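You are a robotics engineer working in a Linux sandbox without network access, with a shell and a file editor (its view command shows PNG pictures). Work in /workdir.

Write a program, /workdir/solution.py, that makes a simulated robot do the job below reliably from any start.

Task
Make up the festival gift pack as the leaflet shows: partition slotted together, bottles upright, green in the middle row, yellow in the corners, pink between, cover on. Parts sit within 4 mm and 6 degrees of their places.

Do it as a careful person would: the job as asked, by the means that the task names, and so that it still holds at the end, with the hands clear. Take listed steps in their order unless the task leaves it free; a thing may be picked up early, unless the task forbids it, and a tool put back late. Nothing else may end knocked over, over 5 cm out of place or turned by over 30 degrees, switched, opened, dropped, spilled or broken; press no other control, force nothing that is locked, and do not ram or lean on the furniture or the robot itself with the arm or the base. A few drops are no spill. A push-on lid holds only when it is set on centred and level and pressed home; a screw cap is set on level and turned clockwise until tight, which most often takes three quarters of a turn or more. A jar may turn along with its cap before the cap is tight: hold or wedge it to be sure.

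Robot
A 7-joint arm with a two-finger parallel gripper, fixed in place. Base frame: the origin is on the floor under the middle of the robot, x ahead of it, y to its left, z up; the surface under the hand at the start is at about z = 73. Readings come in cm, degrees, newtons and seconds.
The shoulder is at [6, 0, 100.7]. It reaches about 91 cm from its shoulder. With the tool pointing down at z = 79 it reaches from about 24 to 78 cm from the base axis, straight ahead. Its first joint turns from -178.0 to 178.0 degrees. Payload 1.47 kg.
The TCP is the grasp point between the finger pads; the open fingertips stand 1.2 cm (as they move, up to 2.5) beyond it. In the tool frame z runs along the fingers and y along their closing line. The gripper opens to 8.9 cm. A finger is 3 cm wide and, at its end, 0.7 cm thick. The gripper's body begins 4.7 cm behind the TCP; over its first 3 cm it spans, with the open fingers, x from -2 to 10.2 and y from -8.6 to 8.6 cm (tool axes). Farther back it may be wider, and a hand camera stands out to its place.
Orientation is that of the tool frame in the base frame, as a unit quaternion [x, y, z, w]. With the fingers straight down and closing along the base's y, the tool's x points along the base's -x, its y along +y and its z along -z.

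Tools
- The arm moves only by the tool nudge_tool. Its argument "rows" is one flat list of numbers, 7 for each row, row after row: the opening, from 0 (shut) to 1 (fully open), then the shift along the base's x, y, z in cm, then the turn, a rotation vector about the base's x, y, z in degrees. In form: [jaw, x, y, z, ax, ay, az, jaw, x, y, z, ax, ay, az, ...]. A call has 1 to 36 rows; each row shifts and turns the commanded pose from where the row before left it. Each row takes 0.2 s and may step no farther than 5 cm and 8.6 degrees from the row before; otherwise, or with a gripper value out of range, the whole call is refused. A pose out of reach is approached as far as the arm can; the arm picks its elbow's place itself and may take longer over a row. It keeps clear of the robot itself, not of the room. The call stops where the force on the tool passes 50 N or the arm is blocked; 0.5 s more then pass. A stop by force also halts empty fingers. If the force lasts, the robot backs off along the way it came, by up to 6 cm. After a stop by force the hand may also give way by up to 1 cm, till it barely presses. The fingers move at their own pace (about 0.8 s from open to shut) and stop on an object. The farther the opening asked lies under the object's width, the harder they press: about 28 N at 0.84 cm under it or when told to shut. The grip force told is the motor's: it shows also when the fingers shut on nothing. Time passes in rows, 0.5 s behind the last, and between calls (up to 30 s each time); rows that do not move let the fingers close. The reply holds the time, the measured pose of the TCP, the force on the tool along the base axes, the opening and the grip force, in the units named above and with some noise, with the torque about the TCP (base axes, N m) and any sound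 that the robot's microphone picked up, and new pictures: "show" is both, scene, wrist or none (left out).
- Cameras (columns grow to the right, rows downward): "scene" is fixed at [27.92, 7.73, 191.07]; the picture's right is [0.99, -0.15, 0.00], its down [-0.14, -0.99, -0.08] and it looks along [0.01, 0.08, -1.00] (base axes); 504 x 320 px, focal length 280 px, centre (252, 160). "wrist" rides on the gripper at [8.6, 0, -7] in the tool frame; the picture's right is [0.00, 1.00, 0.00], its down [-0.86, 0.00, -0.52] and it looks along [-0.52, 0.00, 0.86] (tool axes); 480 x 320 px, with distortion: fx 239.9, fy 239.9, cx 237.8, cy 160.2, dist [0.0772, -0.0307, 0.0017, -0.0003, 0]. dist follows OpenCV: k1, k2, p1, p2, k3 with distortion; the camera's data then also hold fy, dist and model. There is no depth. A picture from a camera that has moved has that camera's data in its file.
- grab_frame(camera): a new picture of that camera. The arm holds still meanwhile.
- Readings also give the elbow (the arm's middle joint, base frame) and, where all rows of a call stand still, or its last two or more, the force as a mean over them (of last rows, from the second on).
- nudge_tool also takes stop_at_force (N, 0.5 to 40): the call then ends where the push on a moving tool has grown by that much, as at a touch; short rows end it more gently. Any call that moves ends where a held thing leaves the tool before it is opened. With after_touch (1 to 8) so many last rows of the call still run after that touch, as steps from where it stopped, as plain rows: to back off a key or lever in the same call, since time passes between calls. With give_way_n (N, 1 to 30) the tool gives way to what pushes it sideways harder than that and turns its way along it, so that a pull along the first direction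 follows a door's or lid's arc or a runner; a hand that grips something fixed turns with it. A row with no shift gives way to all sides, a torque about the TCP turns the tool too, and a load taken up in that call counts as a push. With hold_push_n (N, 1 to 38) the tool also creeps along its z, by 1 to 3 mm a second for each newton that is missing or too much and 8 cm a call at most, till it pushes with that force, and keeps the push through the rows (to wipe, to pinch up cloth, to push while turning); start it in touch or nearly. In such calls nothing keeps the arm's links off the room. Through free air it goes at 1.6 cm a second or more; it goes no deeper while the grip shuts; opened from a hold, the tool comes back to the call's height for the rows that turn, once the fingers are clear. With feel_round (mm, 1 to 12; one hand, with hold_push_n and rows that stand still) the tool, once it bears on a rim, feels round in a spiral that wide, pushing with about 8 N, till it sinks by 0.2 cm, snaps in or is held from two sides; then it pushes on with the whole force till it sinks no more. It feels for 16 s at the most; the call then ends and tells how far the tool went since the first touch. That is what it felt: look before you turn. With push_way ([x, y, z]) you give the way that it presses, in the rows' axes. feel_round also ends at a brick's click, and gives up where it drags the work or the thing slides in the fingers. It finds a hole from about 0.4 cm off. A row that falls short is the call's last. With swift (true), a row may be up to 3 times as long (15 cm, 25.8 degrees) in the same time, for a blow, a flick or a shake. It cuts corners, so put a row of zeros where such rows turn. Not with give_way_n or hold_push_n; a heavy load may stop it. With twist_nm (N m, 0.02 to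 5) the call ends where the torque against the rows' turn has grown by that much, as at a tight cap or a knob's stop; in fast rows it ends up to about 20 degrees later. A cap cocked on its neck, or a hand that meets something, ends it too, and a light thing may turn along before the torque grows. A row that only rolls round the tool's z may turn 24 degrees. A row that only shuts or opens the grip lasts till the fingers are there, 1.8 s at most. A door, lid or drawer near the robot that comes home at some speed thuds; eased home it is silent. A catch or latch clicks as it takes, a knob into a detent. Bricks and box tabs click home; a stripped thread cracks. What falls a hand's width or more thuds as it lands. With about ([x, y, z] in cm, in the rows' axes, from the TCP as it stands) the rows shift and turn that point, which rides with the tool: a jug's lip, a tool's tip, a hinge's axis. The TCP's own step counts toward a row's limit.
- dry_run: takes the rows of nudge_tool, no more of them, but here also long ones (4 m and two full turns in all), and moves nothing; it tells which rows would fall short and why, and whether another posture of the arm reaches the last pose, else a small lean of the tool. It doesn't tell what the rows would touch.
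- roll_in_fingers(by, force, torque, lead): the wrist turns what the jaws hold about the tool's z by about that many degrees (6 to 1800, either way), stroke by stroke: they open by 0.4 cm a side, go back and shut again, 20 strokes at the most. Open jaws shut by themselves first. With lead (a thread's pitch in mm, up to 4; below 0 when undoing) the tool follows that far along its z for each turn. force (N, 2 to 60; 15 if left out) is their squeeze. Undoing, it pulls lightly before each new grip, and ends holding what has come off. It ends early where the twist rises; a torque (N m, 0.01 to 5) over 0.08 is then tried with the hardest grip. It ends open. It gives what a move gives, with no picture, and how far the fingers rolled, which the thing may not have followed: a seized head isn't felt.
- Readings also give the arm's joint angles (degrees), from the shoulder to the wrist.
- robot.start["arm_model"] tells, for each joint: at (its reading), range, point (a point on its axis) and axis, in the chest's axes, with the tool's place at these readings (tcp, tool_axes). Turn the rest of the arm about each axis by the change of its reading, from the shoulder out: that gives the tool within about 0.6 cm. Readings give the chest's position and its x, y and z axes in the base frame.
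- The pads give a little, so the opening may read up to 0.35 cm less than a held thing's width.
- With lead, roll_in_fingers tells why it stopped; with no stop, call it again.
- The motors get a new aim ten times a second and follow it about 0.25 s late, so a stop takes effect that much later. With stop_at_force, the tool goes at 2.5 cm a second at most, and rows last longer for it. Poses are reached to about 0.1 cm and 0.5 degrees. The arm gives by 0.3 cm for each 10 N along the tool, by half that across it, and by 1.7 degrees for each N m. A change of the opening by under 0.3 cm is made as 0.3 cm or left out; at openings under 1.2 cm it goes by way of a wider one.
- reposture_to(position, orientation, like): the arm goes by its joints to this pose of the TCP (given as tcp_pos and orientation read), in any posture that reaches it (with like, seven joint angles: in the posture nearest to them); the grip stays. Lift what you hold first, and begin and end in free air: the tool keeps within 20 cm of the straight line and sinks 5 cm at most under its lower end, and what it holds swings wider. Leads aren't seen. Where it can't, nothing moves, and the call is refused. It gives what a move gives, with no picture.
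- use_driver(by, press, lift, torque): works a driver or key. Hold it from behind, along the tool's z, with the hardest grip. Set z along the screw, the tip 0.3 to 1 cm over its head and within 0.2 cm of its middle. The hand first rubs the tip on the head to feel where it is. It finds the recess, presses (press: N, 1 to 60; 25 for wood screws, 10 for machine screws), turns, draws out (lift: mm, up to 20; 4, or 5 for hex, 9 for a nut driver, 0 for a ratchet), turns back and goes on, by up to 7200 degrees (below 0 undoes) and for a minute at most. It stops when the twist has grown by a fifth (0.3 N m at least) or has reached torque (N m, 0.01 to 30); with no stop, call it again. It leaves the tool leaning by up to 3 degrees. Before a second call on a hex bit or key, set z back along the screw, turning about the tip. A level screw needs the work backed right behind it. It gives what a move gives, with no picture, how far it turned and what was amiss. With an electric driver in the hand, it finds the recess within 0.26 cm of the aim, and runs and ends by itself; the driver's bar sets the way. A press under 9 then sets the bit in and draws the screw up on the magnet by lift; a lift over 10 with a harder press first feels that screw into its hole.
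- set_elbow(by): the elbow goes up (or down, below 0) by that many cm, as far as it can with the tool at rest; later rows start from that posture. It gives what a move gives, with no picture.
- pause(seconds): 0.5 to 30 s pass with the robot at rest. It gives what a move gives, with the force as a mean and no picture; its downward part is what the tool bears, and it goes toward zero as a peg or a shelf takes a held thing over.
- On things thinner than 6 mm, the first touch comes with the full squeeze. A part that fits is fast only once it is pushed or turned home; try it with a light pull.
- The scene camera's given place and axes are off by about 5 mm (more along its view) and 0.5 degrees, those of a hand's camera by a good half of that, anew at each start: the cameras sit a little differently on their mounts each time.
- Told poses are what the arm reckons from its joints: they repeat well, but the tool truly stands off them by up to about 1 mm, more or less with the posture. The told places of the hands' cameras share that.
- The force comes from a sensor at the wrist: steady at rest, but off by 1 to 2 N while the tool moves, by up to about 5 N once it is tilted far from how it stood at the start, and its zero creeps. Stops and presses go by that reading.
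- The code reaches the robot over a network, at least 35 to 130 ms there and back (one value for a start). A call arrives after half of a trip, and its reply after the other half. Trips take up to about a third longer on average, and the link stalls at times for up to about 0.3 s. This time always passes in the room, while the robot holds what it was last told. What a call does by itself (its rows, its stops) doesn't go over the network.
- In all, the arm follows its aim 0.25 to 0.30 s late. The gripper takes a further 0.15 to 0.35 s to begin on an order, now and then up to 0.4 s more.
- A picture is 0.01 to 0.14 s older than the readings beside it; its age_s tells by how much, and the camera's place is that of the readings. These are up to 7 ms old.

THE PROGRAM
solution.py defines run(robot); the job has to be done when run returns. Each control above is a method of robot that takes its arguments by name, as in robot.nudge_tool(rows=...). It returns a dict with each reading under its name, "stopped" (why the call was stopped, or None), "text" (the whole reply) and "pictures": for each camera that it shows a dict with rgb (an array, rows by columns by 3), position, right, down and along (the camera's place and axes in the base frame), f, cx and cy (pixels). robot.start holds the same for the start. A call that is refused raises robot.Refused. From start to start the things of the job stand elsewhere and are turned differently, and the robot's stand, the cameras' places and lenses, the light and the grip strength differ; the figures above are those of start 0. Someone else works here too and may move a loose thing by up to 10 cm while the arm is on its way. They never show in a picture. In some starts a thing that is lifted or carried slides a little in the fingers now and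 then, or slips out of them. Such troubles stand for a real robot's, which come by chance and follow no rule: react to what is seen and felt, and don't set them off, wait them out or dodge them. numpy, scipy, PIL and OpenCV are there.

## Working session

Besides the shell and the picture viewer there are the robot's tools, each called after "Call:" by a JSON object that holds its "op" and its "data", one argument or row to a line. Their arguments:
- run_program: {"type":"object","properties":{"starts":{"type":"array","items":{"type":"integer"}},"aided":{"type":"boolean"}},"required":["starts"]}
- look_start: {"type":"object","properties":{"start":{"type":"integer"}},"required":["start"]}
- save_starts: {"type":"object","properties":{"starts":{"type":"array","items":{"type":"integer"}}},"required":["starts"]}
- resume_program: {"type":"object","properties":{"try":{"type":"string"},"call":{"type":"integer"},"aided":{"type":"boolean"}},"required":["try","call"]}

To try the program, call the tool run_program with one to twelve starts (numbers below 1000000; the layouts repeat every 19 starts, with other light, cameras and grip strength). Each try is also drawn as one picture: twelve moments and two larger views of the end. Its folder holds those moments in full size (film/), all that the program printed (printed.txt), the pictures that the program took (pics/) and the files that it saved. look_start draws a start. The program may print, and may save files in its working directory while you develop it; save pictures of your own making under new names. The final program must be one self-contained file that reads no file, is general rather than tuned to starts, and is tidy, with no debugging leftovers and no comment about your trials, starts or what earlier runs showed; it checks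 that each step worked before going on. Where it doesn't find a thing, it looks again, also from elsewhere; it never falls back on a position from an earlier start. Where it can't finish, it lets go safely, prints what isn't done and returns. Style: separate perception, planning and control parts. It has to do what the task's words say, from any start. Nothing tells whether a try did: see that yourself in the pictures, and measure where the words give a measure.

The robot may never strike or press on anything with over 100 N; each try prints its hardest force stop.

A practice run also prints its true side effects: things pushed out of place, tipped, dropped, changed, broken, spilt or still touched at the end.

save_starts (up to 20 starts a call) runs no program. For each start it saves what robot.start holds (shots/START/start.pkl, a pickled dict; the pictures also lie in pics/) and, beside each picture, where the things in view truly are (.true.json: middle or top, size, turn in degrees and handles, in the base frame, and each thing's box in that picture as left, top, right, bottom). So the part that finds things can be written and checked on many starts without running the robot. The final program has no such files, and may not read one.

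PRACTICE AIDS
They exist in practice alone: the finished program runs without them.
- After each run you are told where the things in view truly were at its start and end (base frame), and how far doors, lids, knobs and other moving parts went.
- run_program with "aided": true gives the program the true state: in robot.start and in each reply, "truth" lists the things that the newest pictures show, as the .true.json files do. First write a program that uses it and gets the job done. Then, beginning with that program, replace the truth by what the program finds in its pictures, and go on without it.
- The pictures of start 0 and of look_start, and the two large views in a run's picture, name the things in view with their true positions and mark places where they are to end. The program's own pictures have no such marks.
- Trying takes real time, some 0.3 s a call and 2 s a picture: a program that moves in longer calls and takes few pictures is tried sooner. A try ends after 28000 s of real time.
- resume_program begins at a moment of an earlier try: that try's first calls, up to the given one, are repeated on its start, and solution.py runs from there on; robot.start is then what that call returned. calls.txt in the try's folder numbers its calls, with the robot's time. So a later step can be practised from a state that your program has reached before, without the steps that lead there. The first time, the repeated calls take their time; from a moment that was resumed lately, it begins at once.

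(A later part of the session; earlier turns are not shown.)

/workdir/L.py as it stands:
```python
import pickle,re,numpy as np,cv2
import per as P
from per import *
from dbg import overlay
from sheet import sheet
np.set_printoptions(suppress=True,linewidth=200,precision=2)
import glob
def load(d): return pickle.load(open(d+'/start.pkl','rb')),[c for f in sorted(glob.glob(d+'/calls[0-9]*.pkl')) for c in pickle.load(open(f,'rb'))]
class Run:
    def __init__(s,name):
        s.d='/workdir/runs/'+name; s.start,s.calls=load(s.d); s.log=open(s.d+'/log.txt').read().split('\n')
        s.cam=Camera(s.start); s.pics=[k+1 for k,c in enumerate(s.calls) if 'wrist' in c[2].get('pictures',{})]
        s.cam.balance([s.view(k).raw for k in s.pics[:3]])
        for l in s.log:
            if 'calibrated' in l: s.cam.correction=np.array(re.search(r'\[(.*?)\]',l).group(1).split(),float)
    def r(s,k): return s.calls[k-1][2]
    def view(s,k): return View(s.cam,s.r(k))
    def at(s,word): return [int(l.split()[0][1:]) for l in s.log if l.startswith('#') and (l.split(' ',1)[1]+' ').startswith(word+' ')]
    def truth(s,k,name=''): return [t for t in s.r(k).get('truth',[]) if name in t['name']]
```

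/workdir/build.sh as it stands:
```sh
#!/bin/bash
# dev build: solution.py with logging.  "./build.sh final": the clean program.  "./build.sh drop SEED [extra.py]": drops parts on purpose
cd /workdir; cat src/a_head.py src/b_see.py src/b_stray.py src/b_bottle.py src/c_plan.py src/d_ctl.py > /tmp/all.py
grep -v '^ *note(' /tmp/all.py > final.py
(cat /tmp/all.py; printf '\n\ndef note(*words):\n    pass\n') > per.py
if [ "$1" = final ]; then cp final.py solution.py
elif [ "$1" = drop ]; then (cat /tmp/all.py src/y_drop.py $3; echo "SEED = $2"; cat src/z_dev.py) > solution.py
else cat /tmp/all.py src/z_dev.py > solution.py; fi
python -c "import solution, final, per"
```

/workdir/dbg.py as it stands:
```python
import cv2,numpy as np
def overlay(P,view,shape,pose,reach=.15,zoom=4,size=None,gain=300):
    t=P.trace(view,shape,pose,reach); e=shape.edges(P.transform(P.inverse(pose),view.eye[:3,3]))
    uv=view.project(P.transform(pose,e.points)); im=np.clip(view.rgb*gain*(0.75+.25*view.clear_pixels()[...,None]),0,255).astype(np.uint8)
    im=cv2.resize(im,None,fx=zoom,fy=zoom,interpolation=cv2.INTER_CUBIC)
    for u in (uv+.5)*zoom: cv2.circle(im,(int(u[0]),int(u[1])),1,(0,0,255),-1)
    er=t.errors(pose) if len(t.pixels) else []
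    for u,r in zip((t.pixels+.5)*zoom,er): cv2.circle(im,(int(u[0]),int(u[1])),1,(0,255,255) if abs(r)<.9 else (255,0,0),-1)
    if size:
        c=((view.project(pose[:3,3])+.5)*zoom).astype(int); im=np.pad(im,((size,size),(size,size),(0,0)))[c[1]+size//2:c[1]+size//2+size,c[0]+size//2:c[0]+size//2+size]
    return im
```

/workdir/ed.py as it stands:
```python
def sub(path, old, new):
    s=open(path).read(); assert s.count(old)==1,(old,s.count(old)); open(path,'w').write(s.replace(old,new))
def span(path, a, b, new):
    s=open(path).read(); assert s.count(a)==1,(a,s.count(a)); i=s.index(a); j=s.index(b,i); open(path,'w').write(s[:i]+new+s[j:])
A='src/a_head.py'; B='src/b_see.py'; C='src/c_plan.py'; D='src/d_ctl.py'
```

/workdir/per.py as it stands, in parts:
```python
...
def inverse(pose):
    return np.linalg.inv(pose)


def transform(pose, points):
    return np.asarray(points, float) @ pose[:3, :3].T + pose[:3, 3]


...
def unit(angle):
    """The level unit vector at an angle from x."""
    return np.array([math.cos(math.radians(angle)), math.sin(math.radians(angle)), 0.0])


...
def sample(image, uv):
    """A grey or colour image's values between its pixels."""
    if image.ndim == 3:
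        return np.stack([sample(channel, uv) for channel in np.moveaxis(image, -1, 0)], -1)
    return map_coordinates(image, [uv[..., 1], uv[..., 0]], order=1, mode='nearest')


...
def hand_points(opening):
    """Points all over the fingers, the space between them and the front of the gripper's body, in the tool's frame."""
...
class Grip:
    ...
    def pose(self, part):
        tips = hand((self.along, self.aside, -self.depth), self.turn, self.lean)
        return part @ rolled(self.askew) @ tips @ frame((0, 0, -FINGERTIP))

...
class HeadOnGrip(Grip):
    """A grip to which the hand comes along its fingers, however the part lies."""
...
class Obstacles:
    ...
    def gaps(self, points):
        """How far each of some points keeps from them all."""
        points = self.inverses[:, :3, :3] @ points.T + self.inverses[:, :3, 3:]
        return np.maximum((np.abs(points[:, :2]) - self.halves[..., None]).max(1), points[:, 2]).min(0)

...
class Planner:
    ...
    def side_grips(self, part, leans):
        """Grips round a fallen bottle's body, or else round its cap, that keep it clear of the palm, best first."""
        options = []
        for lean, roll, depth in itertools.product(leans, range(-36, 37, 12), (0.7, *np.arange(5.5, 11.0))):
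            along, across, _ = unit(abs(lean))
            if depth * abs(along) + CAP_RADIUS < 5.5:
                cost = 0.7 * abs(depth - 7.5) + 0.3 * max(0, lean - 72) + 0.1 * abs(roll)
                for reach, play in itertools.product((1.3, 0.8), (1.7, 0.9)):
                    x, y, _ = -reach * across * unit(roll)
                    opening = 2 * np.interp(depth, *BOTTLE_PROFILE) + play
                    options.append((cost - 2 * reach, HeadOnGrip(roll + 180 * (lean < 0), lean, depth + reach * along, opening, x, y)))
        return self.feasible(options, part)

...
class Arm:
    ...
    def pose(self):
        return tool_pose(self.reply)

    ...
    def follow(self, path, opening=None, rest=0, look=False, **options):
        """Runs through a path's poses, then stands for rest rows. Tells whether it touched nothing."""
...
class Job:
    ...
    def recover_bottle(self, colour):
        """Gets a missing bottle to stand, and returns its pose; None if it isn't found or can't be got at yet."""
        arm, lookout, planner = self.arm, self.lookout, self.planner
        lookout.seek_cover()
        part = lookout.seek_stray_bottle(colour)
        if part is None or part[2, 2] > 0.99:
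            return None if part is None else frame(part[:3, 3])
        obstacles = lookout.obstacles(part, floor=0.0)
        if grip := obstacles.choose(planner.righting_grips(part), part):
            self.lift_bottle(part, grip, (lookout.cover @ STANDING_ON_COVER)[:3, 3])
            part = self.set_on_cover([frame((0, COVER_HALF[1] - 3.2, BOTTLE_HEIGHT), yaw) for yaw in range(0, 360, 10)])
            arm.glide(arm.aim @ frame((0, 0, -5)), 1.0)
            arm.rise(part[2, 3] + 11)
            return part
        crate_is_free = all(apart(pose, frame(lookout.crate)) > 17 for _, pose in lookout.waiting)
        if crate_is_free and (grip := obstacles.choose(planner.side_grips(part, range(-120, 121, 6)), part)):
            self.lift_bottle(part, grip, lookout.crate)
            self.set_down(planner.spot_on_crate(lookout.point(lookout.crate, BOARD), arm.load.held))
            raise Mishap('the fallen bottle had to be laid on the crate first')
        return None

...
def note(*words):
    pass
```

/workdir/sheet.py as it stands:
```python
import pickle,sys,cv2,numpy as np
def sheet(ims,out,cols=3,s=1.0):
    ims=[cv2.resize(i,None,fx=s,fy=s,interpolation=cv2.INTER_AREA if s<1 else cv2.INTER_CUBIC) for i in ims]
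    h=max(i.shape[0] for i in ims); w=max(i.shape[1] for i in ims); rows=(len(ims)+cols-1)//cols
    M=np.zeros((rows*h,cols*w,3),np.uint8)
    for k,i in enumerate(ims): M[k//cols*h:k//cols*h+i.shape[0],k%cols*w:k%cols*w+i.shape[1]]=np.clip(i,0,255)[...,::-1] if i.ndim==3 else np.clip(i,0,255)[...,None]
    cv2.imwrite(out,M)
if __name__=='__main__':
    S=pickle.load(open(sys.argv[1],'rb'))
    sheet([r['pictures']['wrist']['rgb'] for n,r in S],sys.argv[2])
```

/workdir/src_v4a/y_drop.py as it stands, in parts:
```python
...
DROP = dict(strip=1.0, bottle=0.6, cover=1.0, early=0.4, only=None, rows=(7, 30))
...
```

```bash
cd /workdir && cat >> t81.py <<'E'
    print('  bottle in base frame', transform(inverse(lo.base),[top,mid]))
    for roll in range(-48,49,12):
      out=[]
      for reach in (1.3,0.8,0.5):
        best=None
        for lean in (90,-90,72,-72,108,-108):
            along,across,_=unit(abs(lean)); x,y,_=-reach*across*unit(roll)
            g=HeadOnGrip(roll+180*(lean<0),lean,0.7+reach*along,3.7,x,y)
            pts=transform(g.pose(part),hand_points(g.opening)); gaps=ob.gaps(pts)
            e=(round(gaps.min(),2),lean,np.round(hand_points(g.opening)[gaps.argmin()],1).tolist())
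            best=e if best is None or e[0]>best[0] else best
        out.append(best)
      print('  ',roll,out)
E
python t81.py | sed 's/np.float64//g'
```

```text
042_start1 right 930 None 2.8
042_start1 any 1766 None 6.3
  bottle in base frame [[-7.78 11.19 -3.08]
 [-1.61 11.01 -3.51]]
   -48 [((-1.0), 90, [1.0, -3.6, -3.9]), ((-0.96), 108, [-2.0, -7.0, -7.7]), ((-0.98), 108, [-2.0, -7.0, -7.7])]
   -36 [((-1.0), 108, [-2.0, -7.0, -7.7]), ((-0.97), 108, [1.0, -4.1, -2.7]), ((-1.0), 90, [1.0, -3.1, -3.9])]
   -24 [((-1.0), 72, [-1.0, -4.1, -2.7]), ((-0.86), 108, [1.0, -4.5, -3.1]), ((-0.92), 108, [-1.0, -3.6, -4.6])]
   -12 [((-0.96), 108, [-2.0, -4.7, -7.7]), ((-1.0), 108, [-2.0, -4.7, -4.7]), ((-0.95), 108, [-2.0, -4.7, -4.7])]
   0 [((-0.76), 108, [-1.0, -5.7, -4.6]), ((-0.94), 108, [-1.0, -5.7, -4.6]), ((-0.95), 108, [-1.0, -5.7, -4.6])]
   12 [((-0.65), 72, [-1.0, -5.8, -4.3]), ((-0.6), 72, [-1.0, -6.2, -4.6]), ((-0.55), 90, [1.0, -6.2, -4.6])]
   24 [((-0.48), 72, [0.0, -2.6, 2.4]), ((-0.45), 90, [1.0, -3.3, 1.6]), ((-0.46), 72, [0.0, -3.3, 1.6])]
   36 [((-0.49), 72, [0.0, -3.3, 1.6]), ((-0.25), 90, [-1.0, -3.3, 1.6]), ((-0.07), 90, [-1.0, -3.3, 1.6])]
   48 [((-0.38), 90, [-1.5, -2.6, 2.4]), ((-0.01), 90, [-1.5, -2.6, 2.4]), ((0.21), 90, [-1.5, -2.6, 2.4])]
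042_start14 right 726 (24, 90, (0.7), (3.9), (0.27), 18) 1.4
042_start14 any 1776 (24, 90, (0.7), (3.9), (0.27), 18) 2.1
  bottle in base frame [[-14.89  -3.27  -3.5 ]
 [-14.39   2.91  -3.75]]
   -48 [((-0.98), 72, [0.0, -4.4, -4.3]), ((-0.97), 90, [1.0, -4.9, -3.9]), ((-1.0), 90, [-2.0, 0.0, -7.7])]
   -36 [((-0.97), 90, [-2.0, -4.7, -4.7]), ((-1.0), 90, [2.0, -4.7, -4.7]), ((-0.97), 90, [1.0, -4.9, -3.9])]
   -24 [((-0.94), 90, [2.0, -4.7, -7.7]), ((-1.01), 90, [2.0, -4.7, -4.7]), ((-0.92), 90, [1.0, -5.4, -3.9])]
   -12 [((-0.93), 90, [2.0, -4.7, -4.7]), ((-0.92), 90, [2.0, -4.7, -4.7]), ((-0.89), 90, [2.0, -4.7, -4.7])]
   0 [((-0.89), 90, [2.0, -7.0, -4.7]), ((-0.9), 90, [-2.0, -7.0, -4.7]), ((-0.9), 90, [-2.0, -7.0, -4.7])]
   12 [((-0.54), 72, [2.0, -7.0, -4.7]), ((-0.37), 90, [-2.0, -7.0, -4.7]), ((-0.29), 72, [2.0, -7.0, -4.7])]
   24 [((0.16), 90, [-1.0, -3.3, 1.6]), ((0.36), 90, [-1.0, -3.3, 1.6]), ((0.52), 72, [1.0, -3.3, 1.6])]
   36 [((-0.17), 90, [-1.5, 2.6, 2.4]), ((0.24), 90, [-1.5, 2.6, 2.4]), ((0.48), 90, [-1.5, 2.6, 2.4])]
   48 [((-0.39), 90, [-1.5, 2.6, 2.4]), ((-0.05), 90, [-1.5, 2.6, 2.4]), ((0.15), 90, [-1.5, 2.6, 2.4])]
042_start5 right 0 None 1.0
042_start5 any 1696 None 2.1
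  bottle in base frame [[ 7.74 11.28 -3.31]
 [ 1.56 11.09 -3.6 ]]
   -48 [((-0.29), 90, [-1.5, 2.6, 2.4]), ((0.08), 90, [-1.5, 2.6, 2.4]), ((0.3), 90, [-1.5, 2.6, 2.4])]
   -36 [((-0.44), 72, [1.0, 3.3, 1.6]), ((-0.16), 90, [-1.5, 2.6, 2.4]), ((0.02), 90, [-1.5, 2.6, 2.4])]
   -24 [((-0.47), 72, [1.0, 3.0, 1.6]), ((-0.48), 90, [-1.0, 3.3, 1.6]), ((-0.39), 90, [-1.0, 3.3, 1.6])]
   -12 [((-0.8), 72, [-1.0, 5.8, -4.3]), ((-0.53), 90, [1.0, 6.2, -4.6]), ((-0.46), 90, [1.0, 6.2, -4.6])]
   0 [((-0.85), 108, [2.0, 7.0, -4.7]), ((-0.83), 108, [-1.0, 5.7, -4.6]), ((-0.94), 108, [-1.0, 5.7, -4.6])]
   12 [((-0.96), 108, [-2.0, 4.7, -7.7]), ((-0.98), 108, [-2.0, 4.7, -4.7]), ((-1.0), 108, [-2.0, 4.7, -4.7])]
   24 [((-0.93), 108, [-2.0, 4.7, -4.7]), ((-0.94), 108, [-2.0, 2.3, -7.7]), ((-0.85), 108, [-1.0, 3.6, -4.6])]
   36 [((-0.98), 108, [-2.0, 2.3, -4.7]), ((-1.01), 90, [0.0, 2.9, -3.5]), ((-0.99), 108, [-2.0, 2.3, -4.7])]
   48 [((-0.98), 108, [1.0, 3.4, -2.7]), ((-0.99), 108, [1.0, 3.4, -2.2]), ((-0.96), 108, [-2.0, 2.3, -4.7])]
042_start10 right 906 None 1.9
042_start10 any 3468 None 4.5
  bottle in base frame [[-0.31 11.66 -3.61]
 [ 5.87 12.04 -3.96]]
   -48 [((-1.0), 72, [1.0, -3.9, -4.3]), ((-0.99), 72, [1.0, -4.1, -3.5]), ((-1.01), 90, [-2.0, -2.4, -4.7])]
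   -36 [((-0.97), 72, [1.0, -4.7, -4.6]), ((-1.0), 90, [-1.0, -3.8, -3.1]), ((-1.01), 90, [-1.0, -3.3, -3.5])]
   -24 [((-0.98), 72, [1.0, -5.0, -3.5]), ((-1.01), 90, [-1.0, -5.3, -4.3]), ((-1.01), 90, [-1.0, -5.4, -3.9])]
   -12 [((-0.98), 90, [-1.0, -4.9, -3.9]), ((-0.95), 72, [1.0, -4.2, -4.6]), ((-0.99), 90, [-1.0, -5.0, -3.5])]
   0 [((-0.94), 90, [-2.0, -7.0, -4.7]), ((-0.94), 72, [1.0, -5.2, -4.6]), ((-0.94), 108, [1.0, -6.2, -4.6])]
   12 [((-0.71), 108, [6.0, -7.0, -4.7]), ((-0.53), 108, [6.0, -7.0, -4.7]), ((-0.42), 108, [6.0, -7.0, -4.7])]
   24 [((-0.3), 90, [1.0, -3.3, 1.6]), ((-0.09), 90, [1.0, -3.3, 1.6]), ((0.03), 90, [1.0, -3.3, 1.6])]
   36 [((-0.31), 90, [-1.5, 2.6, 2.4]), ((0.09), 90, [-1.5, 2.6, 2.4]), ((0.34), 90, [-1.5, 2.6, 2.4])]
   48 [((-0.53), 90, [-1.5, 2.6, 2.4]), ((-0.2), 90, [-1.5, 2.6, 2.4]), ((0.0), 90, [-1.5, 2.6, 2.4])]
```

```bash
cd /workdir && cat > e_tmp.py <<'E'
from ed import *
sub(C,'range(-36, 37, 12), (0.7,','range(-48, 49, 12), (0.7,')
sub(C,'''                for reach, play in itertools.product((1.3, 0.8), (1.7, 0.9)):
''','''                for reach, play in ((1.3, 1.7), (1.3, 0.9), (0.8, 0.9), (0.5, 0.7)):
''')
sub(D,'range(-120, 121, 6)','range(-114, 115, 12)')
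E
python e_tmp.py; cat > src/x_bot.py <<'E'
    def run(s):
        rnd = s.arm.robot.rnd
        DROP.update(only=rnd.sample(range(2, 14), 3), rows=(7, 26))
        super().run()
    def lift_bottle(s, part, grip, goal):
        mid = transform(part, (0, 0, -6.2))
        note('TRUTH', [(np.subtract(mid, t['centre']), t['yaw'], t['tilt']) for t in s.arm.reply['truth'] if 'bottle' in t['name'] and np.linalg.norm(np.subtract(mid, t['centre'])) < 3])
        super().lift_bottle(part, grip, goal)
        s.arm.follow([s.arm.aim], rest=2, look=True, show='both') if False else None
        r = s.arm.robot._r.grab_frame(camera='scene')
        now = s.arm.pose @ s.arm.load.held; mid = transform(now, (0, 0, -6.2))
        note('TRUTH lifted', now, [(np.subtract(mid, t['centre']), t['yaw'], t['tilt']) for t in r['truth'] if 'bottle' in t['name'] and np.linalg.norm(np.subtract(mid, t['centre'])) < 10])
E
./build.sh drop 11 src/x_bot.py; python t81.py | grep -E 'right|any' | sed 's/np.float64//g'
```

```text
042_start1 right 928 None 3.0
042_start1 any 1764 None 6.1
042_start14 right 725 (24, 90, (0.7), (3.9), (0.27), 18) 1.7
042_start14 any 1780 (24, 90, (0.7), (3.9), (0.27), 18) 2.4
042_start5 right 0 None 1.1
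042_start5 any 1694 (144, -84, (0.75), (3.7), (0.02), -3) 2.3
042_start10 right 906 (24, 90, (0.7), (3.7), (0.03), 85) 1.9
042_start10 any 3468 (204, -96, (0.65), (3.7), (0.08), -95) 4.4
```

```bash
cd /workdir && sed -i 's/range(-48, 49, 12), (0.7,/range(-42, 43, 14), (0.7,/' src/c_plan.py && ./build.sh drop 11 src/x_bot.py; python t81.py | grep -E 'right|any' | sed 's/np.float64//g'
```

```text
042_start1 right 921 (42, 90, (0.7), (3.7), (0.06), 2) 2.6
042_start1 any 1653 (42, 90, (0.7), (3.7), (0.06), 2) 5.8
042_start14 right 680 (28, 90, (0.7), (3.9), (0.38), 18) 1.4
042_start14 any 1616 (28, 90, (0.7), (3.9), (0.38), 18) 2.1
042_start5 right 0 None 0.9
042_start5 any 1557 (138, -84, (0.75), (3.7), (0.14), -4) 2.0
042_start10 right 750 None 1.5
042_start10 any 2784 (208, -114, (0.5), (3.7), (0.07), -94) 3.4
```

Call:
{"op": "run_program", "data": {
  "starts": [1,14,5,10],
  "aided": true
}}

```text
start 1: the program ran to its end; ended at 580 s after 229 calls; force stops 0; side effects: gift rose is still touched; picture: runs/043_start1/film.png
truly, at the start (base frame, cm): gift pack base middle [30.6, 48.5, 76.0], turned -130.0 degrees; gift pack cover middle [13.9, 79.0, 79.5], turned -44.0 degrees; long partition strip middle [4.9, 69.5, 76.8], turned -44.0 degrees; long partition strip middle [6.5, 71.2, 76.8], turned -44.0 degrees; short partition strip middle [0.1, 64.5, 76.8], turned -44.0 degrees; short partition strip middle [1.7, 66.2, 76.8], turned -44.0 degrees; short partition strip middle [3.3, 67.9, 76.8], turned -44.0 degrees; mango sherbet bottle middle [45.9, 14.9, 80.0], turned 66.0 degrees; rose sherbet bottle middle [52.5, 8.5, 80.0], turned -124.0 degrees; rose sherbet bottle middle [56.8, 13.4, 80.0], turned 39.0 degrees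; mango sherbet bottle middle [51.8, 19.7, 80.0], turned 48.0 degrees; khus sherbet bottle middle [40.9, 21.2, 80.0], turned 12.0 degrees; khus sherbet bottle middle [46.8, 25.9, 80.0], turned 57.0 degrees; khus sherbet bottle middle [52.8, 30.6, 80.0], turned 39.0 degrees; khus sherbet bottle middle [58.7, 35.4, 80.0], turned 21.0 degrees; mango sherbet bottle middle [57.8, 24.4, 80.0], turned 30.0 degrees
truly, at the end (base frame, cm): gift pack base middle [30.6, 48.5, 76.0], turned -130.0 degrees; gift pack cover middle [13.9, 79.1, 79.5], turned -44.0 degrees; long partition strip middle [28.6, 50.2, 76.8], turned -130.0 degrees; long partition strip middle [32.6, 46.8, 76.8], turned -130.0 degrees; short partition strip middle [30.6, 48.5, 76.8], turned -40.0 degrees; short partition strip middle [34.0, 52.5, 76.8], turned -40.0 degrees; short partition strip middle [27.2, 44.4, 76.8], turned -40.0 degrees; rose sherbet bottle middle [52.5, 8.5, 80.0], turned -124.0 degrees; rose sherbet bottle middle [7.2, 60.8, 100.1], turned 0.0 degrees; mango sherbet bottle middle [51.8, 19.7, 80.0], turned 48.0 degrees; khus sherbet bottle middle [25.5, 42.3, 80.0], turned 47.0 degrees; khus sherbet bottle middle [28.9, 46.4, 80.0], turned 89.0 degrees; khus sherbet bottle middle [32.2, 50.5, 80.0], turned 68.0 degrees; khus sherbet bottle middle [35.6, 54.4, 80.0], turned 48.0 degrees; mango sherbet bottle middle [57.8, 24.4, 80.0], turned 30.0 degrees; rose sherbet bottle middle [62.8, 18.1, 80.0], turned 21.0 degrees
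pink bottle: the part slipped out of the fingers
~~~~~~^^^^^^^^^^^^^^^^^^^^^^^^^^^^^^^^^^^^^^^^^^^^^^^^^^^^^^^^
  File "solution.py", line 2339, in lift_bottle
    r = s.arm.robot._r.grab_frame(camera='scene')
  File "solution.py", line 2370, in g
    if extra or r['stopped'] and 'changed by as much' not in r['stopped']: _LOG.append(f"   #{len(_CALLS)} t={r['time_s']} {r['tcp_pos']} gap {r['finger_gap']} stop={(r['stopped'] or '')[:60]} {[e[:150] for e in extra if not e.startswith('stopped in row')]}")
                                                                                                              ~^^^^^^^^^^
KeyError: 'time_s'

start 14: the program ran to its end; ended at 1244 s after 480 calls; force stops 0; side effects: gift rose on the floor; gift mango is still touched; picture: runs/043_start14/film.png
truly, at the start (base frame, cm): gift pack base middle [39.4, 47.6, 76.0], turned 153.0 degrees; gift pack cover middle [16.1, 77.6, 79.5], turned -48.0 degrees; long partition strip middle [6.4, 68.8, 76.8], turned -48.0 degrees; long partition strip middle [8.1, 70.3, 76.8], turned -48.0 degrees; short partition strip middle [1.3, 64.1, 76.8], turned -48.0 degrees; short partition strip middle [3.0, 65.7, 76.8], turned -48.0 degrees; short partition strip middle [4.7, 67.2, 76.8], turned -48.0 degrees; mango sherbet bottle middle [49.8, 14.3, 80.0], turned 70.0 degrees; rose sherbet bottle middle [56.0, 9.8, 80.0], turned -131.0 degrees; rose sherbet bottle middle [60.9, 13.7, 80.0], turned 43.0 degrees; mango sherbet bottle middle [55.4, 19.5, 80.0], turned 52.0 degrees; khus sherbet bottle middle [44.3, 20.1, 80.0], turned 16.0 degrees; khus sherbet bottle middle [49.9, 25.3, 80.0], turned 61.0 degrees; khus sherbet bottle middle [55.4, 30.5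, 80.0], turned 43.0 degrees; khus sherbet bottle middle [60.9, 35.8, 80.0], turned 25.0 degrees; mango sherbet bottle middle [60.9, 24.7, 80.0], turned 34.0 degrees
truly, at the end (base frame, cm): gift pack base middle [39.4, 47.6, 76.0], turned 153.0 degrees; gift pack cover middle [16.1, 77.6, 79.5], turned -48.0 degrees; long partition strip middle [40.6, 50.0, 76.8], turned 153.0 degrees; long partition strip middle [38.2, 45.3, 76.8], turned 153.0 degrees; short partition strip middle [39.4, 47.6, 76.8], turned -117.0 degrees; short partition strip middle [44.2, 45.3, 76.8], turned -117.0 degrees; short partition strip middle [34.7, 50.1, 76.8], turned -117.0 degrees; mango sherbet bottle middle [10.1, 60.0, 93.5], turned 177.0 degrees; rose sherbet bottle middle [22.0, 22.2, 2.2], turned 157.0 degrees; rose sherbet bottle middle [44.2, 51.1, 80.0], turned 82.0 degrees; mango sherbet bottle middle [48.9, 48.7, 80.0], turned 79.0 degrees; khus sherbet bottle middle [46.5, 44.0, 80.0], turned 36.0 degrees; khus sherbet bottle middle [32.3, 51.3, 80.0], turned 94.0 degrees; khus sherbet bottle middle [37.0, 48.8, 80.0], turned 69.0 degrees; khus sherbet bottle middle [41.7, 46.4, 80.0], turned 45.0 degrees; mango sherbet bottle middle [34.7, 55.9, 80.0], turned 73.0 degrees
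pink bottle: the part slipped out of the fingers
yellow bottle: the part slipped out of the fingers
yellow bottle: the part slipped out of the fingers
~~~~~~^^^^^^^^^^^^^^^^^^^^^^^^^^^^^^^^^^^^^^^^^^^^^^^^^^^^^^^^
  File "solution.py", line 2339, in lift_bottle
    r = s.arm.robot._r.grab_frame(camera='scene')
  File "solution.py", line 2370, in g
    if extra or r['stopped'] and 'changed by as much' not in r['stopped']: _LOG.append(f"   #{len(_CALLS)} t={r['time_s']} {r['tcp_pos']} gap {r['finger_gap']} stop={(r['stopped'] or '')[:60]} {[e[:150] for e in extra if not e.startswith('stopped in row')]}")
                                                                                                              ~^^^^^^^^^^
KeyError: 'time_s'

start 5: the program ran to its end; ended at 954 s after 385 calls; force stops 0; side effects: gift mango is still touched; picture: runs/043_start5/film.png
truly, at the start (base frame, cm): gift pack base middle [43.1, 45.7, 76.0], turned -143.0 degrees; gift pack cover middle [23.2, 69.7, 79.5], turned -44.0 degrees; long partition strip middle [14.1, 60.4, 76.8], turned -44.0 degrees; long partition strip middle [15.7, 62.0, 76.8], turned -44.0 degrees; short partition strip middle [9.2, 55.5, 76.8], turned -44.0 degrees; short partition strip middle [10.9, 57.1, 76.8], turned -44.0 degrees; short partition strip middle [12.5, 58.7, 76.8], turned -44.0 degrees; mango sherbet bottle middle [53.0, 16.7, 80.0], turned 76.0 degrees; rose sherbet bottle middle [58.4, 9.9, 80.0], turned 126.0 degrees; rose sherbet bottle middle [64.0, 17.1, 80.0], turned 49.0 degrees; mango sherbet bottle middle [58.0, 22.4, 80.0], turned 58.0 degrees; khus sherbet bottle middle [47.0, 22.0, 80.0], turned 22.0 degrees; khus sherbet bottle middle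 [52.0, 27.7, 80.0], turned 67.0 degrees; khus sherbet bottle middle [57.0, 33.4, 80.0], turned 49.0 degrees; khus sherbet bottle middle [62.0, 39.1, 80.0], turned 31.0 degrees; mango sherbet bottle middle [63.0, 28.1, 80.0], turned 40.0 degrees
truly, at the end (base frame, cm): gift pack base middle [43.1, 45.7, 76.0], turned -143.0 degrees; gift pack cover middle [23.1, 69.3, 79.5], turned -45.0 degrees; long partition strip middle [41.4, 47.8, 76.8], turned -143.0 degrees; long partition strip middle [44.7, 43.6, 76.8], turned -143.0 degrees; short partition strip middle [43.1, 45.7, 76.8], turned -52.0 degrees; short partition strip middle [47.3, 48.9, 76.8], turned -52.0 degrees; short partition strip middle [38.8, 42.5, 76.8], turned -52.0 degrees; mango sherbet bottle middle [53.0, 16.7, 80.0], turned 76.0 degrees; rose sherbet bottle middle [44.1, 39.8, 80.0], turned 162.0 degrees; rose sherbet bottle middle [37.9, 48.4, 80.0], turned 89.0 degrees; mango sherbet bottle middle [46.3, 54.7, 80.0], turned 88.0 degrees; khus sherbet bottle middle [49.4, 50.4, 80.0], turned 42.0 degrees; khus sherbet bottle middle [45.2, 47.2, 80.0], turned 86.0 degrees; khus sherbet bottle middle [41.0, 44.1, 80.0], turned 68.0 degrees; khus sherbet bottle middle [36.6, 41.0, 80.0], turned 49.0 degrees; mango sherbet bottle middle [33.5, 45.2, 80.0], turned 71.0 degrees
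short strip: the part slipped out of the fingers
pink bottle: the part slipped out of the fingers
yellow bottle: the part slipped out of the fingers
~~~~~~^^^^^^^^^^^^^^^^^^^^^^^^^^^^^^^^^^^^^^^^^^^^^^^^^^^^^^^^
  File "solution.py", line 2339, in lift_bottle
    r = s.arm.robot._r.grab_frame(camera='scene')
  File "solution.py", line 2370, in g
    if extra or r['stopped'] and 'changed by as much' not in r['stopped']: _LOG.append(f"   #{len(_CALLS)} t={r['time_s']} {r['tcp_pos']} gap {r['finger_gap']} stop={(r['stopped'] or '')[:60]} {[e[:150] for e in extra if not e.startswith('stopped in row')]}")
                                                                                                              ~^^^^^^^^^^
KeyError: 'time_s'

start 10: the program ran to its end; ended at 848 s after 343 calls; force stops 0; side effects: gift mango is still touched; picture: runs/043_start10/film.png
truly, at the start (base frame, cm): gift pack base middle [32.2, 34.4, 76.0], turned -51.0 degrees; gift pack cover middle [15.1, 64.0, 79.5], turned -42.0 degrees; long partition strip middle [6.4, 54.2, 76.8], turned -42.0 degrees; long partition strip middle [7.9, 55.9, 76.8], turned -42.0 degrees; short partition strip middle [1.8, 49.1, 76.8], turned -42.0 degrees; short partition strip middle [3.3, 50.8, 76.8], turned -42.0 degrees; short partition strip middle [4.8, 52.5, 76.8], turned -42.0 degrees; mango sherbet bottle middle [44.7, 3.4, 80.0], turned 157.0 degrees; rose sherbet bottle middle [51.3, -0.2, 80.0], turned 65.0 degrees; rose sherbet bottle middle [56.5, 5.3, 80.0], turned 47.0 degrees; mango sherbet bottle middle [50.6, 10.8, 80.0], turned 56.0 degrees; khus sherbet bottle middle [38.3, 10.7, 80.0], turned 43.0 degrees; khus sherbet bottle middle [44.8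, 16.3, 80.0], turned 65.0 degrees; khus sherbet bottle middle [50.0, 21.8, 80.0], turned 47.0 degrees; khus sherbet bottle middle [55.2, 27.3, 80.0], turned 29.0 degrees; mango sherbet bottle middle [55.8, 16.3, 80.0], turned 38.0 degrees
truly, at the end (base frame, cm): gift pack base middle [32.2, 34.3, 76.0], turned -51.0 degrees; gift pack cover middle [15.0, 63.9, 79.5], turned -42.0 degrees; long partition strip middle [34.2, 36.0, 76.8], turned -51.0 degrees; long partition strip middle [30.1, 32.7, 76.8], turned -51.0 degrees; short partition strip middle [32.1, 34.3, 76.8], turned -141.0 degrees; short partition strip middle [35.5, 30.1, 76.8], turned -141.0 degrees; short partition strip middle [28.9, 38.5, 76.8], turned -141.0 degrees; mango sherbet bottle middle [44.7, 3.4, 80.0], turned 157.0 degrees; rose sherbet bottle middle [29.7, 28.9, 80.0], turned 116.0 degrees; rose sherbet bottle middle [37.9, 35.5, 80.0], turned 92.0 degrees; mango sherbet bottle middle [41.3, 31.4, 80.0], turned 84.0 degrees; khus sherbet bottle middle [37.2, 28.1, 80.0], turned 72.0 degrees; khus sherbet bottle middle [33.7, 32.1, 80.0], turned 91.0 degrees; khus sherbet bottle middle [30.4, 36.3, 80.0], turned 76.0 degrees; khus sherbet bottle middle [27.3, 40.5, 80.0], turned 62.0 degrees; mango sherbet bottle middle [31.3, 43.8, 80.0], turned 83.0 degrees
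green bottle: the part slipped out of the fingers
yellow bottle: the part slipped out of the fingers
~~~~~~^^^^^^^^^^^^^^^^^^^^^^^^^^^^^^^^^^^^^^^^^^^^^^^^^^^^^^^^
  File "solution.py", line 2339, in lift_bottle
    r = s.arm.robot._r.grab_frame(camera='scene')
  File "solution.py", line 2370, in g
    if extra or r['stopped'] and 'changed by as much' not in r['stopped']: _LOG.append(f"   #{len(_CALLS)} t={r['time_s']} {r['tcp_pos']} gap {r['finger_gap']} stop={(r['stopped'] or '')[:60]} {[e[:150] for e in extra if not e.startswith('stopped in row')]}")
                                                                                                              ~^^^^^^^^^^
KeyError: 'time_s'
```

```bash
cd /workdir && for s in 1 14 5 10; do echo "=== $s"; grep -E 'DROPPED|stray2|TRUTH|righting|laid|MISHAP|REFUS|sound|thud' runs/043_start$s/log.txt | sed -E 's/ +/ /g; s/np.float64//g' | cut -c1-240 | head -14; done; python - <<'E'
from L import *
R=Run('043_start1')
print([ (t['name'],t['centre'],t['yaw'],t.get('tilt')) for t in R.calls[-1][2]['truth'] if 'rose' in t['name']], R.calls[-2][2]['tcp_pos'], R.calls[-2][2]['orientation'],R.calls[-2][2]['finger_gap'])
E
```

```text
=== 1
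 #193 t=480.8 [50.71, 28.17, 101.44] gap 3.39 stop= ['heard: thud']
#194 DROPPED 6 (50.72 28.15 101.45)
#194 MISHAP the part slipped out of the fingers
#222 stray2 pink 0.97 [40.37 42.97 75.43] <[44.44 47.65 75.6 ] yaw 47.7 tilt 88.4>
#222 TRUTH (([-0.03 0.17 0.23] -39.00 90))
#222 righting <[44.44 47.65 75.6 ] yaw -131.0 tilt 88.4> HeadOnGrip(turn=42, lean=90, depth=(0.7), opening=(3.7), along=(-0.3715724127386971), aside=(-0.3345653031794291), askew=0.0, lead_in=()) 42.02 0.47
=== 14
 #224 t=566.5 [43.4, 36.35, 101.36] gap 3.32 stop= ['heard: thud']
 #225 t=567.9 [43.42, 36.34, 101.44] gap 0.0 stop= ['heard: thud']
#225 DROPPED 10 (43.42 36.34 101.44)
#225 MISHAP the part slipped out of the fingers
#271 stray2 pink 0.36 [47.69 51.22 70.71] <[50.01 46.94 74.55] yaw -15.9 tilt 51.7>
#295 stray2 pink 0.27 [41.9 90.06 88.08] <[38.41 88.11 92.82] yaw 8.5 tilt 40.1>
#369 stray2 pink 0.33 [41.47 89.72 89.14] <[37.18 88.9 93.53] yaw 4.4 tilt 44.9>
 #391 t=1006.3 [65.92, 29.65, 101.41] gap 3.32 stop= ['heard: thud']
#392 DROPPED 11 (65.92 29.65 101.40)
#392 MISHAP the part slipped out of the fingers
 #444 t=1143.1 [49.85, 14.3, 101.47] gap 3.32 stop= ['heard: thud']
#445 DROPPED 9 (49.85 14.30 101.46)
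#445 MISHAP the part slipped out of the fingers
#473 stray2 yellow 0.97 [59.22 17.59 75.99] <[65.1 19.56 75.99] yaw 18.5 tilt 90.0>
=== 5
 #110 t=263.9 [12.45, 58.81, 94.97] gap 0.0 stop=stopped in row 12: the held thing left the tool; the command ['heard: thud']
#110 MISHAP the part slipped out of the fingers
#144 laid [0.03 0.03 0.78] 0.00 (78.20 42.70 2.20 75.00 -1.90 62.40 -55.00)
#154 laid [-0.06 0.04 -0.1 ] 0.29 (63.00 38.60 20.10 76.80 -6.80 61.40 -54.20)
#241 DROPPED 11 (45.13 44.69 101.45)
#241 MISHAP the part slipped out of the fingers
#271 DROPPED 2 (48.37 43.08 87.41)
 #349 t=854.0 [57.17, 36.09, 101.34] gap 3.41 stop= ['heard: thud']
#350 DROPPED 3 (57.19 36.08 101.30)
#350 MISHAP the part slipped out of the fingers
#378 stray2 yellow 0.99 [65.07 29.41 76.04] <[68.11 24. 76.15] yaw -55.6 tilt 89.0>
#378 TRUTH ()
#378 righting <[68.11 24. 76.15] yaw 119.4 tilt 89.0> HeadOnGrip(turn=0, lean=72, depth=(7.901722092687431), opening=(6.2), along=(-1.2363734711836996), aside=(-0.0), askew=0.0, lead_in=()) 17.01 -87.92
=== 10
 #177 t=426.1 [38.2, 10.7, 100.36] gap 3.41 stop= ['heard: thud']
#178 DROPPED 7 (38.20 10.70 100.36)
#178 MISHAP the part slipped out of the fingers
 #307 t=749.6 [48.62, 31.58, 101.49] gap 3.41 stop= ['heard: thud']
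#308 DROPPED 6 (48.71 31.50 101.45)
#308 MISHAP the part slipped out of the fingers
#336 stray2 yellow 0.97 [54.71 19.98 76.16] <[55.89 13.9 76.31] yaw -72.7 tilt 88.6>
#336 TRUTH ()
#336 righting <[55.89 13.9 76.31] yaw 101.0 tilt 88.6> HeadOnGrip(turn=0, lean=72, depth=(7.901722092687431), opening=(6.2), along=(-1.2363734711836996), aside=(-0.0), askew=0.0, lead_in=()) 16.65 -102.30
[('rose sherbet bottle', [52.5, 8.5, 80.0], -124.0, 0), ('rose sherbet bottle', [7.2, 60.8, 100.1], 0.0, 90)] [8.8, 66.26, 101.82] [0.679, 0.641, -0.235, -0.269] 2.88
```

```bash
cd /workdir && cat > src/x_bot.py <<'E'
    def run(s):
        rnd = s.arm.robot.rnd
        DROP.update(only=rnd.sample(range(2, 14), 3), rows=(7, 26))
        super().run()
    def lift_bottle(s, part, grip, goal):
        mid = transform(part, (0, 0, -6.2))
        note('TRUTH', [(np.subtract(mid, t['centre']), t['yaw'], t['tilt']) for t in s.arm.reply['truth'] if 'bottle' in t['name'] and np.linalg.norm(np.subtract(mid, t['centre'])) < 3])
        super().lift_bottle(part, grip, goal)
E
./build.sh drop 11 src/x_bot.py
```

```text
(no output)
```

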